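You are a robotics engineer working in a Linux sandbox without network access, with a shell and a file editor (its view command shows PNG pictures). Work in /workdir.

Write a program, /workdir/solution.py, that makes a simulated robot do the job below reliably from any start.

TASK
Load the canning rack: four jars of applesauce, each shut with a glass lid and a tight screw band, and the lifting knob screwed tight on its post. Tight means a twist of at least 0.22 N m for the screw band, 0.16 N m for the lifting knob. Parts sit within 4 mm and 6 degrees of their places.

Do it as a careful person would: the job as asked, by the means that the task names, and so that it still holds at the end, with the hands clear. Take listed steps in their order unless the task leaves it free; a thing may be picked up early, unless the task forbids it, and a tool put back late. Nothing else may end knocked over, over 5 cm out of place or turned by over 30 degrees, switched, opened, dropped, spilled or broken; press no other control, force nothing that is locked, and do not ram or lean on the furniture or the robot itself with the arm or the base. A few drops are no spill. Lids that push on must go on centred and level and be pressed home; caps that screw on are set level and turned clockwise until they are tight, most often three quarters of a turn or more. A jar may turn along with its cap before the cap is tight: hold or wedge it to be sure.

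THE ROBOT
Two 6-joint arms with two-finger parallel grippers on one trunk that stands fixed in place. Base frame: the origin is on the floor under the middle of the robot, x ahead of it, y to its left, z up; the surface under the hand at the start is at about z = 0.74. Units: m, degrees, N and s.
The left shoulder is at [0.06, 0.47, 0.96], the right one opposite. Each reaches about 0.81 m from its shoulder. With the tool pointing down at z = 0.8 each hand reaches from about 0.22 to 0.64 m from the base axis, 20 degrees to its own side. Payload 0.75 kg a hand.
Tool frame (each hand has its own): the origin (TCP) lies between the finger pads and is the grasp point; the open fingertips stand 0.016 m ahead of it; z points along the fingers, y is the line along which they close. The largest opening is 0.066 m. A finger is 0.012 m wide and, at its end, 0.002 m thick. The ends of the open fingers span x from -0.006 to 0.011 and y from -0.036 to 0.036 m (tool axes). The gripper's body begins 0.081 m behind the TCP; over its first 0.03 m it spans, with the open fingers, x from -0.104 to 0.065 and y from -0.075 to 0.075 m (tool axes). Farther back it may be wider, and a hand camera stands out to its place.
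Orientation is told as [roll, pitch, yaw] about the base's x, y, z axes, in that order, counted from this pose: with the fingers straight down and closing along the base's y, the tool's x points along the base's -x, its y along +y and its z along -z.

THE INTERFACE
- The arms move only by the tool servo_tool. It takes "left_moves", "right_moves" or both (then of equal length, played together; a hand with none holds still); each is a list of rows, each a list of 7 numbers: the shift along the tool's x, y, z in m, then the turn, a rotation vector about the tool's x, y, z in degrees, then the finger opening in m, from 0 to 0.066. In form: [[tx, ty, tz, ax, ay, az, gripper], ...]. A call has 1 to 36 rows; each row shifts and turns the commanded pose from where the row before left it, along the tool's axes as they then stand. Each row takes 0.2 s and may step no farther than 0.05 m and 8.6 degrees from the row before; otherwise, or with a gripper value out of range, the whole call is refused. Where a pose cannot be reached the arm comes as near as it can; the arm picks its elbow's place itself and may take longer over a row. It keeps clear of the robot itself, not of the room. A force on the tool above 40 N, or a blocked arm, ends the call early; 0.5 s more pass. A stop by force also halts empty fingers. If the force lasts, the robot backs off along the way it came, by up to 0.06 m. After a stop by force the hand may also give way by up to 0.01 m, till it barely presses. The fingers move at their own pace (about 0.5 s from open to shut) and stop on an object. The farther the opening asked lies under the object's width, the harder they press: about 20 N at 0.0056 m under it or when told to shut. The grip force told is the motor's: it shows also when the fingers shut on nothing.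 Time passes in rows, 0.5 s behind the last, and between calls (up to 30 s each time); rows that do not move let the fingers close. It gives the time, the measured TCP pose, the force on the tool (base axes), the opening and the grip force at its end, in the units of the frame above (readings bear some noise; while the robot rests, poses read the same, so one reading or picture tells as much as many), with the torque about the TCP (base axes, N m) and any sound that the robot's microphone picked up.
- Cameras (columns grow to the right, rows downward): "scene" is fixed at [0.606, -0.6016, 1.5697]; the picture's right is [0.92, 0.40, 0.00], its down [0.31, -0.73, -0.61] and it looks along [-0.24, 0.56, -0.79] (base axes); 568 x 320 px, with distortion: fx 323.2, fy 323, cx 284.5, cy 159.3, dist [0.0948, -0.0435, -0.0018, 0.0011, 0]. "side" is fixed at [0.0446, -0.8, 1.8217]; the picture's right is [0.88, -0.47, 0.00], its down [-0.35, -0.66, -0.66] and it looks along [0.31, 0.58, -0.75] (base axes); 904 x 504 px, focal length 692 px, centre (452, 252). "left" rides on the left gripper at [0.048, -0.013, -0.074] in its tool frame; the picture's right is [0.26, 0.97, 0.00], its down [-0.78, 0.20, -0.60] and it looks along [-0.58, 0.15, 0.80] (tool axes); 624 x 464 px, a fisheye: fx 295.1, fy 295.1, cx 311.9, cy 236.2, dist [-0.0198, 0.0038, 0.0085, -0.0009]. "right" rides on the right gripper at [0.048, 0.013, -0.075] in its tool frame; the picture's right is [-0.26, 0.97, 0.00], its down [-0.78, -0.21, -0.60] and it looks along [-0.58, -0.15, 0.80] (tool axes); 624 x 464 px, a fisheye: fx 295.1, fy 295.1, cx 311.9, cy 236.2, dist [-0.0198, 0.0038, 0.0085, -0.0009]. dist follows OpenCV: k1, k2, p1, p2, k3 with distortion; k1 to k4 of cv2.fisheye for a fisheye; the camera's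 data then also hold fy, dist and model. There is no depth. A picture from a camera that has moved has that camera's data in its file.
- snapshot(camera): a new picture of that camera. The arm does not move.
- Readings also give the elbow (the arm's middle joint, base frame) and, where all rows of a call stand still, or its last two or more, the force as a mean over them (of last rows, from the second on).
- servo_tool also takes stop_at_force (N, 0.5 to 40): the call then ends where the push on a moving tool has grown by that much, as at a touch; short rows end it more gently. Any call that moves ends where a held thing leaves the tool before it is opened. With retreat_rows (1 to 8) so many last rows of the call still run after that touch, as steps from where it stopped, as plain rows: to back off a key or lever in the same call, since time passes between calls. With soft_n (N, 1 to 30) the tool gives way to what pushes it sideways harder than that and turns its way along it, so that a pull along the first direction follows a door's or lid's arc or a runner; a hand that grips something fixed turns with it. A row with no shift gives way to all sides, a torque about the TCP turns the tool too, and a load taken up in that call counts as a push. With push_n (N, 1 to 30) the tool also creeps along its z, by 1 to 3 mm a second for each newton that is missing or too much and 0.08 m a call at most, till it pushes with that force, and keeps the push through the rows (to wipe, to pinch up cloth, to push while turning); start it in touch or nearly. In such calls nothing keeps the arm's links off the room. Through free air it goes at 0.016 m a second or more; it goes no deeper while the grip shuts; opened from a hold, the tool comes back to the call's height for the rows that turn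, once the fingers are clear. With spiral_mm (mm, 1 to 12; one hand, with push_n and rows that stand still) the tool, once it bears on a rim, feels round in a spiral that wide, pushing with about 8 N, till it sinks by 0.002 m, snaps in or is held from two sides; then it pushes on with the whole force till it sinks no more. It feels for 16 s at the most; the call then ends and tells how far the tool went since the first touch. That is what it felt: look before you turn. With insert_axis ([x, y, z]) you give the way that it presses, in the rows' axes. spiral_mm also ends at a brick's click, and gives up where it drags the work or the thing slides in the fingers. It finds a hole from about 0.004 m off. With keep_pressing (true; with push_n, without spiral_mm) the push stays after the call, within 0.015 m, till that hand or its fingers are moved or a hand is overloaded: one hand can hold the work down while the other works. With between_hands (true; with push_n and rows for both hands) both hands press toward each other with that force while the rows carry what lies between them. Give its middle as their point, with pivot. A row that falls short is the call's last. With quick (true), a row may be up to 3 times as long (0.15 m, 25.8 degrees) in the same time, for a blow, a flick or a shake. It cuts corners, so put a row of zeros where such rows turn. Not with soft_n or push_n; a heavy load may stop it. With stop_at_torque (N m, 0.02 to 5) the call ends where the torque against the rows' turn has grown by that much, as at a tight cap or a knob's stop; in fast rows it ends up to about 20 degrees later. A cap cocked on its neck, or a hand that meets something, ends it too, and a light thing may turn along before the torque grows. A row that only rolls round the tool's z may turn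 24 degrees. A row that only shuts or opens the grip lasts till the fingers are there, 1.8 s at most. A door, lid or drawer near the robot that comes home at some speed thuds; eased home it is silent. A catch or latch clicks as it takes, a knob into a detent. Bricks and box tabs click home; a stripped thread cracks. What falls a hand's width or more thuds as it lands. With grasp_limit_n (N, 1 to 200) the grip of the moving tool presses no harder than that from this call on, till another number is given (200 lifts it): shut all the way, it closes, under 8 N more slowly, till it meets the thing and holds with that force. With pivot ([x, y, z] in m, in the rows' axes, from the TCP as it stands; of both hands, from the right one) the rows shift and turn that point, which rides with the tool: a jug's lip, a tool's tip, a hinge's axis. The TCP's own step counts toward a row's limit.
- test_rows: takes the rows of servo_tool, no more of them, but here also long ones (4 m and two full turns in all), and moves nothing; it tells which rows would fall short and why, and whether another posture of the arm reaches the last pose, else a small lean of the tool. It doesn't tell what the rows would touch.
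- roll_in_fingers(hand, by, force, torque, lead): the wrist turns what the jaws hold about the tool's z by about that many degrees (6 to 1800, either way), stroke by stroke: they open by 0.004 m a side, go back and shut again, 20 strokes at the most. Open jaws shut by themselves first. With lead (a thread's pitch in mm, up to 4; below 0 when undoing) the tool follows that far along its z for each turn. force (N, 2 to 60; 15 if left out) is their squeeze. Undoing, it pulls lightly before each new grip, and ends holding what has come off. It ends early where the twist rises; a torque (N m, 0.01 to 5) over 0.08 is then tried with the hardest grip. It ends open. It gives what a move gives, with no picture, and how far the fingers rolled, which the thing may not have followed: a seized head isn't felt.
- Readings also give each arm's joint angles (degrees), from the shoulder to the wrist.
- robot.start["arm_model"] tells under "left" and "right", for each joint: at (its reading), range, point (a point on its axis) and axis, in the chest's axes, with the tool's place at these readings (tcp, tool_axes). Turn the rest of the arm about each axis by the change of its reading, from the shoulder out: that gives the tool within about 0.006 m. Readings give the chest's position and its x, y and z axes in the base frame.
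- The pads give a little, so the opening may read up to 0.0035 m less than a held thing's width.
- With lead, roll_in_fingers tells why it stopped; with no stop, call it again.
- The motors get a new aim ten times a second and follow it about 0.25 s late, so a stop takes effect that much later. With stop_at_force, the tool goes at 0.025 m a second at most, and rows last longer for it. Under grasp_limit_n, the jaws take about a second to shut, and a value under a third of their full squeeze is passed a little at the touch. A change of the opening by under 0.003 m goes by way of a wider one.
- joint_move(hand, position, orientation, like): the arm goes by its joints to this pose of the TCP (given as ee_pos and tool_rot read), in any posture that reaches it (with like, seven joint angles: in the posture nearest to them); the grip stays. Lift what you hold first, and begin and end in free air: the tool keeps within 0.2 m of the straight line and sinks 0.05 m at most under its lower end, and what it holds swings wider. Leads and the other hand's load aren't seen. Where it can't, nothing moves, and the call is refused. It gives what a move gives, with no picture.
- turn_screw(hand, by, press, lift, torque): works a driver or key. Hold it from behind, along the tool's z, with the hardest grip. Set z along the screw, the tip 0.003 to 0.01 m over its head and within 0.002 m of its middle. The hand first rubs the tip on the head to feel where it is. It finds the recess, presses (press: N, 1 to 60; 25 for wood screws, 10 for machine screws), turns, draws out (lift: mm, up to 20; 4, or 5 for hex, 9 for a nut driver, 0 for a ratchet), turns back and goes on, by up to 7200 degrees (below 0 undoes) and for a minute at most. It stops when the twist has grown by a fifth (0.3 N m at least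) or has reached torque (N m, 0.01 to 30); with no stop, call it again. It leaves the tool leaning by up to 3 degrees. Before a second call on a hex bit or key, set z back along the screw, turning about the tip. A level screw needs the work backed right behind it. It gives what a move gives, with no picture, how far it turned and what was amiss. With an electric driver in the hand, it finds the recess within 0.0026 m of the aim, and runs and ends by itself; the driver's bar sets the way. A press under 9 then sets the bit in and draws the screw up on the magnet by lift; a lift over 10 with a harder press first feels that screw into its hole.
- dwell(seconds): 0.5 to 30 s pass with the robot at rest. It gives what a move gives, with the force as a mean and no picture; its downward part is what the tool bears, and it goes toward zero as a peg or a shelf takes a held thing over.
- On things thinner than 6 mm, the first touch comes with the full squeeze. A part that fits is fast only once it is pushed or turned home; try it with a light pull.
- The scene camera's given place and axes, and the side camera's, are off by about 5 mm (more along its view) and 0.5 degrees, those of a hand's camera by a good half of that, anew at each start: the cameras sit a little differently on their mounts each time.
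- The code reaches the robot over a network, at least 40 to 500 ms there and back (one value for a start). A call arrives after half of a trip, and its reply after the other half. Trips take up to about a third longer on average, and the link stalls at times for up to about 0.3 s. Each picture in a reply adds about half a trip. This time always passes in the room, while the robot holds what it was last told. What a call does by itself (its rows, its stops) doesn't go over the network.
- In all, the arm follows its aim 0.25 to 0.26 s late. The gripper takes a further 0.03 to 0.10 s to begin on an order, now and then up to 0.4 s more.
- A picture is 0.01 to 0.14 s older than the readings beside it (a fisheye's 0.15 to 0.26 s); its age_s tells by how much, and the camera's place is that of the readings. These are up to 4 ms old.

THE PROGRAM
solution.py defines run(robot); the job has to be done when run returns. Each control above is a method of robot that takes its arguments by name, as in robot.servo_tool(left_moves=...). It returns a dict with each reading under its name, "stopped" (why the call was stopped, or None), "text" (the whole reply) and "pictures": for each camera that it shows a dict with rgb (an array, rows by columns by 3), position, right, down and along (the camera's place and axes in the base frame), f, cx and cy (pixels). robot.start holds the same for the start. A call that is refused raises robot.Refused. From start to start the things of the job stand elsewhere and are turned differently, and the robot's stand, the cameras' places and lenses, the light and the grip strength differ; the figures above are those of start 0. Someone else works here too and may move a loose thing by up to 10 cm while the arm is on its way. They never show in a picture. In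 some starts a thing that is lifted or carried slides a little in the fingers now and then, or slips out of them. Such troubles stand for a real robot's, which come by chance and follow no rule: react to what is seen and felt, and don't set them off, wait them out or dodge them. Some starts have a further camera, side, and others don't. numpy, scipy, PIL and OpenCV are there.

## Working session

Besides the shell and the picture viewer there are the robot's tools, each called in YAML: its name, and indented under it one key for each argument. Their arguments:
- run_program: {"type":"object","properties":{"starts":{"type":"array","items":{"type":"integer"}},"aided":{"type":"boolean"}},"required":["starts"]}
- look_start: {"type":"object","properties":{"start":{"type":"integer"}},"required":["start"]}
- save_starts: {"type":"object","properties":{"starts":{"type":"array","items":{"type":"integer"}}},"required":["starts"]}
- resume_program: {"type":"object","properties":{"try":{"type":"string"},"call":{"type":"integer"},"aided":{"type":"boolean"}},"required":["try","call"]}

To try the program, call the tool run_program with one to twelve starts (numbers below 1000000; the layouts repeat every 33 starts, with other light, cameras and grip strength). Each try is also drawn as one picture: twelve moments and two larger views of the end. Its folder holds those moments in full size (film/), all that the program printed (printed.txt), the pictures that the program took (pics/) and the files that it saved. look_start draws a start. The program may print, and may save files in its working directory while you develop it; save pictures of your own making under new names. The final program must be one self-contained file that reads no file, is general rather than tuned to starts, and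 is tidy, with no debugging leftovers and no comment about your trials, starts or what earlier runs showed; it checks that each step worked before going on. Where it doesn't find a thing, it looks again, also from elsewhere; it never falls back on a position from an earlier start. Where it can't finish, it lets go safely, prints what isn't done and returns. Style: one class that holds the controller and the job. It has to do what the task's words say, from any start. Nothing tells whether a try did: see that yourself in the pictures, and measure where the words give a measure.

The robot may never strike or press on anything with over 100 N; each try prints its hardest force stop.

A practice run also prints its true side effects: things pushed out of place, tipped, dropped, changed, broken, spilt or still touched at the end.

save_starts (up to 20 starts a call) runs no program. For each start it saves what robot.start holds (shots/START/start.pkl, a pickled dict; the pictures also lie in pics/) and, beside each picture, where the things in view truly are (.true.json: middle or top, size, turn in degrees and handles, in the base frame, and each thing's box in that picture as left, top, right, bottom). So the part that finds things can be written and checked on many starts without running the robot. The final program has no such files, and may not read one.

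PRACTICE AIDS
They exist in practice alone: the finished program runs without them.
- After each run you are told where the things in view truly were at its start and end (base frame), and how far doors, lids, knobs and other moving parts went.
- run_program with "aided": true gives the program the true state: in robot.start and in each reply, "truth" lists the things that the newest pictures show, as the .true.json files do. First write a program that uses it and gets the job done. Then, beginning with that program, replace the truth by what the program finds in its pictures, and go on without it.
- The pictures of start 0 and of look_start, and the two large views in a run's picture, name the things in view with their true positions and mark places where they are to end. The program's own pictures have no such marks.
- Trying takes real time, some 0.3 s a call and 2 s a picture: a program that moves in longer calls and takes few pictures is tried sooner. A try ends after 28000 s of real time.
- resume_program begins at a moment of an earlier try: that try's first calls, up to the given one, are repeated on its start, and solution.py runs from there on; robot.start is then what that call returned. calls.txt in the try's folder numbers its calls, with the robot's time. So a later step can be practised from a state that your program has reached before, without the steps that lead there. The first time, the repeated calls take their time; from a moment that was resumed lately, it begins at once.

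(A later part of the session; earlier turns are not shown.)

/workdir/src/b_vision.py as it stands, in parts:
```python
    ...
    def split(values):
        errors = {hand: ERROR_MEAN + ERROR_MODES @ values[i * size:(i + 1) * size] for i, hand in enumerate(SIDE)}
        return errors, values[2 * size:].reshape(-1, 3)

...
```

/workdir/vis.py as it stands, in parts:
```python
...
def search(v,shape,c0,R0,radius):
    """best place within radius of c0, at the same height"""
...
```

```bash
cd /workdir && cat rp.py tt.py t21.py && for s in 33 41 42 48 50 52 38 73; do echo "== $s"; grep -n "TROUBLE\|STOP\|TEXT" runs/029_start$s/ev.txt | head -14 | cut -c1-170; done
```

```text
import pickle,glob,sys,time
exec(''.join(open(f'src/{n}.py').read() for n in('a_geom','b_vision','c_job')))
from zoom import grid
np.set_printoptions(precision=4,suppress=True,linewidth=200)
NM={'jar':'preserving jar','lidded':'preserving jar','banded':'preserving jar','shut':'preserving jar','lid':'glass lid','band':'screw band','knob':'lifting knob','rack':'canning rack'}
def load(run):
    D=pickle.load(open(glob.glob(f'runs/{run}*/log.pkl')[0] if '_start' not in run else f'runs/{run}/log.pkl','rb'))
    job=CanningJob.__new__(CanningJob); job.arms={h:Record(held=None,**a) for h,a in D['arms'].items()}
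    job.things=[]; job.obstacles=[]; job.rack=None; job.rack_found=True; job.ground=np.zeros(CELLS.shape[:2],bool); job.log=D['log']
    job.snaps=[Record(**{k:v for k,v in e.items() if k!='png'},png=e['png']) for e in D['log'] if e['kind']=='snap']; return job
def shot(e): return Record(hand=e.hand,q=e.q,opening=e.opening,rgb=cv2.imdecode(e.png,1))
def vw(job,e):
    job.arms[e.hand].held=e.held and Record(**e.held); return job.view_of(shot(e))
def at_n(job,n): return min(job.snaps,key=lambda e:abs(e.n-n))
def draw(v,things=(),txt='',k=1):
    im=cv2.cvtColor(v.rgb,4).copy(); edge=cv2.morphologyEx(v.clear,cv2.MORPH_GRADIENT,np.ones((2,2)))>0; im[edge]=(255,80,0)
    for d in things:
        for o in PARTS[d.kind].shape:
            P=find_edges(v,o,d.at,d.axes,3)[0]
            for p in project(v,P): cv2.circle(im,(int(p[0]+.5),int(p[1]+.5)),1,(0,0,255),-1)
        p=project(v,d.at+Z*PARTS[d.kind].mark); cv2.putText(im,d.kind,(int(p[0]-12),int(p[1]+4)),0,.45,(255,255,255))
    im=cv2.resize(im,None,fx=k,fy=k,interpolation=cv2.INTER_AREA); cv2.putText(im,txt,(3,15),0,.5,(0,255,255)); return im
def show(run,ns,k=.75,cols=4):
    job=load(run); ims=[]
    for n in ns:
        e=at_n(job,n); v=vw(job,e); D=detect(v,0); h=job.arms[e.hand].held
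        if h: D.append(Record(kind=h.kind,at=v.tool[0]+v.tool[1]@h.at,axes=v.tool[1]@h.axes)); 
        ims.append(draw(v,D,'%s %d %s'%(run[-9:],e.n,e.hand),k))
    return ims
if __name__=='__main__':
    ims=[]
    for a in sys.argv[1:]:
        r,ns=a.split(':'); ims+=show(r,[int(n) for n in ns.split(',')])
    grid(ims,min(4,len(ims)))
# truth near a place over a run: python tt.py RUN x y n0 n1
from rp import *
job=load(sys.argv[1]); x,y=map(float,sys.argv[2:4]); n0,n1=map(int,sys.argv[4:6])
for e in job.snaps:
    if n0<=e.n<=n1: print(e.n,e.hand[0],*['%s%s t%d y%d'%(t['name'].split()[-1],np.round(t['centre'],4),t['tilt'],t['yaw']) for t in e.truth if length(np.array(t['centre'][:2])-(x,y))<.04])
from rp import *
def dump(run,n0,n1,hand):
    job=load(run); last=None
    for e in job.log:
        if e['kind']!='snap' and n0<=e['n']<=n1:
            job.reading=e['r']; q=job.joints(hand); p=job.pose(hand)[0]
            print(e['n'],e['kind'][:5],len(e['args'].get(hand+'_moves',[])),'q',q.round(2),'p',(p*1000).round(1),'F',e['r'][hand+'_contact_force'],'T',e['r'][hand+'_wrist_torque'],e['r'][hand+'_grip_width'])
if __name__=='__main__':
    dump(sys.argv[1],int(sys.argv[2]),int(sys.argv[3]),sys.argv[4])
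== 33
50: 142   328   STOP stopped in row 2 (right hand): the torque grew by the amount asked; the commanded pose is now the measured one
82: 208   486  TROUBLE the shut sits askew in the fingers
84: 209   491   STOP stopped in row 19 (left hand): the force on the tool passed its limit at 40 N (the readings are from after the
85: 209   491   TROUBLE stopped in row 19 (left hand): the force on the tool passed its limit at 40 N (the readings are from after the stop); the commanded pose is now th
102: 249   582  TROUBLE the jar is not where it was
152: 369   858   STOP stopped in row 31 (right hand): the torque grew by the amount asked; the commanded pose is now the measured on
182: 440  1014   STOP stopped in row 6 (right hand): the force on the tool passed its limit at 42 N (the readings are from after the
183: 440  1014  TROUBLE stopped in row 6 (right hand): the force on the tool passed its limit at 42 N (the readings are from after the stop); the commanded pose is now th
190: 459  1050   STOP stopped in row 6 (right hand): the force on the tool passed its limit at 40 N (the readings are from after the
191: 459  1050  TROUBLE stopped in row 6 (right hand): the force on the tool passed its limit at 40 N (the readings are from after the stop); the commanded pose is now th
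== 41
28:  84   190  TROUBLE the jar is not where it was
31:  88   199   STOP stopped in row 8 (left hand): the force on the tool passed its limit at 53 N (the readings are from after the 
32:  88   199   TROUBLE stopped in row 8 (left hand): the force on the tool passed its limit at 53 N (the readings are from after the stop); the commanded pose is now the
35:  92   208   STOP stopped in row 9 (left hand): the force on the tool passed its limit at 40 N (the readings are from after the 
36:  92   208   TROUBLE stopped in row 9 (left hand): the force on the tool passed its limit at 40 N (the readings are from after the stop); the commanded pose is now the
39:  96   216   STOP stopped in row 8 (left hand): the force on the tool passed its limit at 40 N (the readings are from after the 
40:  96   216   TROUBLE stopped in row 8 (left hand): the force on the tool passed its limit at 40 N (the readings are from after the stop); the commanded pose is now the
43: 100   224   STOP stopped in row 9 (left hand): the force on the tool passed its limit at 42 N (the readings are from after the 
44: 100   224   TROUBLE stopped in row 9 (left hand): the force on the tool passed its limit at 42 N (the readings are from after the stop); the commanded pose is now the
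47: 103   229   STOP stopped in row 10 (left hand): the force on the tool passed its limit at 43 N (the readings are from after the
48: 103   229   TROUBLE stopped in row 10 (left hand): the force on the tool passed its limit at 43 N (the readings are from after the stop); the commanded pose is now th
51: 107   237   STOP stopped in row 5 (left hand): the force on the tool passed its limit at 46 N (the readings are from after the 
52: 107   237   TROUBLE stopped in row 5 (left hand): the force on the tool passed its limit at 46 N (the readings are from after the stop); the commanded pose is now the
55: 111   244   STOP stopped in row 9 (left hand): the force on the tool passed its limit at 40 N (the readings are from after the 
== 42
40: 120   343   STOP stopped in row 3 (right hand): the torque grew by the amount asked; the commanded pose is now the measured one
104: 268   742   STOP stopped in row 33 (right hand): the torque grew by the amount asked; the commanded pose is now the measured on
161: 396  1077  TROUBLE the jar has not come up with its band
181: 442  1216   STOP stopped in row 32 (right hand): the torque grew by the amount asked; the commanded pose is now the measured on
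244: 585  1611   STOP stopped in row 5 (right hand): the torque grew by the amount asked; the commanded pose is now the measured one
314: 732  2002   STOP stopped in row 9 (left hand): the torque grew by the amount asked; the commanded pose is now the measured one
== 48
51: 140   319   STOP stopped in row 36 (right hand): the torque grew by the amount asked; the commanded pose is now the measured on
102: 245   538  TROUBLE the lidded is not where it was
105: 252   553   STOP stopped in row 8 (right hand): the force on the tool passed its limit at 40 N (the readings are from after the
106: 252   553   TROUBLE stopped in row 8 (right hand): the force on the tool passed its limit at 40 N (the readings are from after the stop); the commanded pose is now t
149: 377   857   STOP stopped in row 36 (right hand): the torque grew by the amount asked; the commanded pose is now the measured on
168: 428   960  TROUBLE the jar is not where it was
215: 538  1206   STOP stopped in row 6 (right hand): the torque grew by the amount asked; the commanded pose is now the measured one
247: 628  1388  TROUBLE no hand can take a lid to its place
253: 665  1463  TROUBLE no hand can take a lid to its place
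== 50
25:  88   235  TROUBLE the fingers do not get down beside the lid
72: 198   521   STOP stopped in row 36 (right hand): the torque grew by the amount asked; the commanded pose is now the measured on
139: 354   940   STOP stopped in row 36 (right hand): the torque grew by the amount asked; the commanded pose is now the measured on
181: 449  1176  TROUBLE the jar is not where it was
242: 606  1610   STOP stopped in row 36 (right hand): the torque grew by the amount asked; the commanded pose is now the measured on
297: 728  1941   STOP stopped in row 35 (right hand): the torque grew by the amount asked; the commanded pose is now the measured on
365: 878  2331   STOP stopped in row 10 (right hand): the torque grew by the amount asked; the commanded pose is now the measured on
== 52
11:  48   112  TROUBLE the jar has slipped
14:  50   114   TROUBLE the jar has slipped
17:  52   116   TROUBLE the jar has slipped
20:  54   119   TROUBLE the jar has slipped
23:  56   121   TROUBLE the jar has slipped
26:  58   124   TROUBLE the jar has slipped
29:  60   126   TROUBLE the jar has slipped
32:  62   128   TROUBLE the jar has slipped
35:  64   131   TROUBLE the jar has slipped
38:  66   133   TROUBLE the jar has slipped
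41:  68   136   TROUBLE the jar has slipped
44:  70   138   TROUBLE the jar has slipped
47:  72   140   TROUBLE the jar has slipped
50:  74   143   TROUBLE the jar has slipped
== 38
52: 143   339   STOP stopped in row 29 (right hand): the torque grew by the amount asked; the commanded pose is now the measured on
138: 329   757   STOP stopped in row 13 (right hand): the torque grew by the amount asked; the commanded pose is now the measured on
145: 340   781    TEXT left hand out of reach, approached as far as the arm can: row 6 (row 6: joint 5 at its end (1 is at the shoulder); short by 0.019 m and 8.0 degrees
146: 340   781   TROUBLE a pose is out of reach
207: 464  1070   STOP stopped in row 28 (right hand): the torque grew by the amount asked; the commanded pose is now the measured on
276: 615  1422   STOP stopped in row 29 (right hand): the torque grew by the amount asked; the commanded pose is now the measured on
336: 732  1676   STOP stopped in row 9 (left hand): the torque grew by the amount asked; the commanded pose is now the measured one
== 73
6:  43   104  TROUBLE the jar is not where it was
52: 155   358   STOP stopped in row 31 (right hand): the torque grew by the amount asked; the commanded pose is now the measured on
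57: 159   362   STOP stopped in row 4 (right hand): the torque grew by the amount asked; the commanded pose is now the measured one
60: 161   364   STOP stopped in row 3 (right hand): the torque grew by the amount asked; the commanded pose is now the measured one
73: 188   424   STOP stopped in row 13 (left hand): the held thing left the tool; the commanded pose is now the measured one
74: 188   424  TROUBLE stopped in row 13 (left hand): the held thing left the tool; the commanded pose is now the measured one
92: 227   511  TROUBLE the place is taken
108: 263   601   STOP stopped in row 20 (right hand): the torque grew by the amount asked; the commanded pose is now the measured on
112: 269   612   STOP stopped in row 2 (right hand): the torque grew by the amount asked; the commanded pose is now the measured one
121: 281   639    TEXT left hand out of reach, approached as far as the arm can: row 12 (row 12: joint 5 at its end (1 is at the shoulder); short by 0.01 m and 3.0 degree
122: 281   639   TROUBLE a pose is out of reach
```

```bash
cd /workdir && sed -n 1,48p runs/029_start41/ev.txt | cut -c1-220
```

```text
   0     0  survey
  36    74   errors ('left', array([ 0.9, -0.7,  0.8, -1.8,  2.2, -4.3,  7.2,  1.1, -1. , -0.3, -0.1])) ('right', array([  0.8,  -0.8,   0.6,  -1.9,  -3.2,  -0.5, -12.7,   0.9,  -1.5,  -0.2,   0.1]))
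  36    74   obstacles 470 rack [0.4757 0.053  0.74  ]
  36    74   jar[0.402 0.301 0.74 ]#4 jar[0.515 0.251 0.74 ]#5 lid[ 0.316 -0.025  0.743]#8 lid[ 0.528 -0.106  0.745]#9 knob[0.424 0.218 0.74 ]#3 jar[0.295 0.073 0.74 ]#7 jar[0.316 0.281 0.74 ]#3 band[ 0.282 -0.245  0.74 
  36    74  carry_out PLAN left jar[0.295 0.073 0.74 ]->table [0.288 0.037 0.74 ] t0 y0/0 c13.0
  41   103   seen jar[0.298 0.071 0.74 ] err[-0.4  0.3  0.2] tilt0
  43   109   settle l [ 0.9 -0.2  1. ]
  45   114   lower l [-2.8 -0.3 -0.6] F [-1.8, 1.0, -2.4]
  46   116   grip l 0.0551 33.7
  48   119   inhand jar True [ 4.8 -0.5 43.6] lean1.7 err[-1.6  2.3  0.5] tilt0
  50   125   settle l [-1.6 -0.1 -0.3]
  52   130   lower l [-0.5 -1.5  2.3] F [-1.6, 1.8, 6.6]
  56   137   seen jar[0.289 0.036 0.74 ] err[-0.1  0.8  0.1] tilt0
  56   137  carry_out PLAN left lid[ 0.317 -0.022  0.741]->jar [0.289 0.036 0.803] t0 y-10/0 c0.2
  63   149   gauged lid[ 0.317 -0.023  0.741] lean0.0 err[-2.8  1.3  1.5] tilt0
  63   149  carry_out PLAN left lid[ 0.317 -0.023  0.741]->jar [0.289 0.036 0.803] t0 y0/0 c0.1
  66   156   settle l [ 0.1 -0.8  1.2]
  68   159   lower l [-0.5 -0.2 -1.7] F [2.4, -4.9, 1.7]
  69   161   grip l 0.0468 19.2
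  71   165   inhand lid True [ 4.   0.3 16.7] lean2.0 err[-0.5  2.3  1. ] tilt0
  71   165   seen jar[0.288 0.036 0.74 ] err[-1.1  1.3  0.1] tilt0
  73   170   settle l [-0.   0.7 -0.9]
  75   176   lower l [ 0.5 -1.8  3.2] F [-2.4, 6.8, -0.6]
  78   180   inhand lid True [ 4.4  0.3 16.5] lean3.4 err[-1.2  1.8  1.3] tilt2
  80   183   inhand lid True [ 4.3  0.3 16.5] lean9.4 err[0.  2.1 1.2] tilt8
  82   186   inhand lid True [ 4.5  0.3 16.4] lean21.4 err[-0.5  2.5  1.1] tilt20
  84   190   inhand lid True [ 4.6  0.3 16.3] lean18.9 err[-0.4  2.5  2.3] tilt20
  84   190  TROUBLE the jar is not where it was
  84   190  recover
  86   194   inhand lid True [ 4.5  0.3 16.4] lean2.1 err[-1.4  1.6  1.5] tilt3
  88   199   STOP stopped in row 8 (left hand): the force on the tool passed its limit at 53 N (the readings are from after the 
  88   199   TROUBLE stopped in row 8 (left hand): the force on the tool passed its limit at 53 N (the readings are from after the stop); the commanded pose is now the measured one
  88   199  recover
  90   202   inhand lid True [ 2.9 -0.2 11.3] lean5.3 err[-0.9  1.2 -0.1] tilt5
  92   208   STOP stopped in row 9 (left hand): the force on the tool passed its limit at 40 N (the readings are from after the 
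  92   208   TROUBLE stopped in row 9 (left hand): the force on the tool passed its limit at 40 N (the readings are from after the stop); the commanded pose is now the measured one
  92   208  recover
  94   210   inhand lid True [ 3.7  0.7 10.8] lean5.3 err[-0.9  1.4  0.2] tilt6
  96   216   STOP stopped in row 8 (left hand): the force on the tool passed its limit at 40 N (the readings are from after the 
  96   216   TROUBLE stopped in row 8 (left hand): the force on the tool passed its limit at 40 N (the readings are from after the stop); the commanded pose is now the measured one
  96   216  recover
  98   218   inhand lid True [ 4.2  0.8 10.9] lean2.0 err[-1.3  2.  -0.5] tilt6
 100   224   STOP stopped in row 9 (left hand): the force on the tool passed its limit at 42 N (the readings are from after the 
 100   224   TROUBLE stopped in row 9 (left hand): the force on the tool passed its limit at 42 N (the readings are from after the stop); the commanded pose is now the measured one
 100   224  recover
 102   226   inhand lid True [ 4.5  0.7 10.2] lean2.3 err[-1.4  2.5  0.2] tilt4
 103   229   STOP stopped in row 10 (left hand): the force on the tool passed its limit at 43 N (the readings are from after the
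 103   229   TROUBLE stopped in row 10 (left hand): the force on the tool passed its limit at 43 N (the readings are from after the stop); the commanded pose is now the measured one
```

```bash
cd /workdir && python tt.py 029_start41 0.29 0.036 68 92; python t21.py 029_start41 70 90 left; python rp.py 029_start41:71,78,80,82,84,86,90,94
```

```text
71 l jar[0.289 0.035 0.774] t0 y-64 lid[0.308 0.002 0.875] t0 y-82
78 l jar[0.306 0.003 0.842] t3 y-65 lid[0.308 0.002 0.878] t2 y-83
80 l
82 l
84 l
86 l
90 l
70 servo 14 q [-63.7   51.05  51.36   1.81  75.37   3.54] p [308.8   0.7 886.2] F [-1.5, 1.4, -2.5] T [-0.04, -0.07, -0.03] 0.0468
72 servo 9 q [-64.72  46.06  70.39   3.67  60.     1.84] p [288.9  33.  837.5] F [0.4, -2.4, -1.3] T [0.13, -0.03, 0.0] 0.0468
73 servo 10 q [-64.71  46.73  71.19   3.73  58.33   1.52] p [288.8  33.5 827.9] F [-2.0, 4.9, -1.9] T [-0.18, -0.02, 0.03] 0.0468
74 servo 10 q [-64.74  47.23  71.44   3.6   56.98   1.79] p [289.1  31.3 822.7] F [0.4, -0.7, 2.5] T [0.14, 0.09, 0.01] 0.0471
75 servo 9 q [-64.76  47.27  71.6    3.68  56.54   2.21] p [289.4  31.  821.5] F [-2.4, 6.8, -0.6] T [-0.15, -0.01, 0.01] 0.0471
76 servo 7 q [-64.7   47.02  70.66   3.59  58.76   1.94] p [289.   32.4 828. ] F [1.5, -3.2, -3.4] T [-0.05, -0.07, -0.02] 0.0471
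77 servo 9 q [-63.74  50.63  51.52   1.66  75.23   3.84] p [308.3   0.1 889.2] F [2.0, -4.7, -1.3] T [0.15, 0.02, 0.0] 0.0471
79 servo 9 q [-63.79  58.65  32.59   1.74  92.25   3.87] p [312.9  -9.5 911.8] F [-3.8, 7.5, -4.7] T [-0.14, -0.07, 0.0] 0.0471
81 servo 9 q [-52.48  52.97  46.34 -17.43  82.9   17.22] p [342.   19.2 905.6] F [0.6, 0.1, -4.0] T [-0.04, -0.19, 0.05] 0.0471
83 servo 12 q [-75.26  53.31  44.57  20.97  84.19  -9.67] p [272.3 -19.  911.4] F [2.6, -8.0, -0.9] T [0.13, 0.02, 0.08] 0.0471
85 servo 10 q [-65.12  53.27  57.48   1.8   61.8    3.89] p [302.6 -16.6 835.7] F [-1.0, 2.1, -1.9] T [0.07, -0.06, 0.0] 0.0471
87 servo 10 q [-66.02  50.41  66.89   4.24  50.99   1.73] p [297.4  -9.3 818.5] F [-0.6, 2.0, 20.9] T [-0.12, -0.05, 0.0] 0.0475
88 servo 10 q [-65.92  50.8   66.81   4.09  50.83   2.51] p [297.9  -9.1 815.4] F [1.0, 0.1, 6.0] T [-0.06, 0.25, -0.04] 0.0472
89 servo 11 q [-67.66  65.11  36.27   1.99  71.96   3.8 ] p [298.6 -66.2 827.9] F [-2.3, 6.2, -3.4] T [-0.14, -0.09, 0.01] 0.0469
```

View /workdir/v/m.png

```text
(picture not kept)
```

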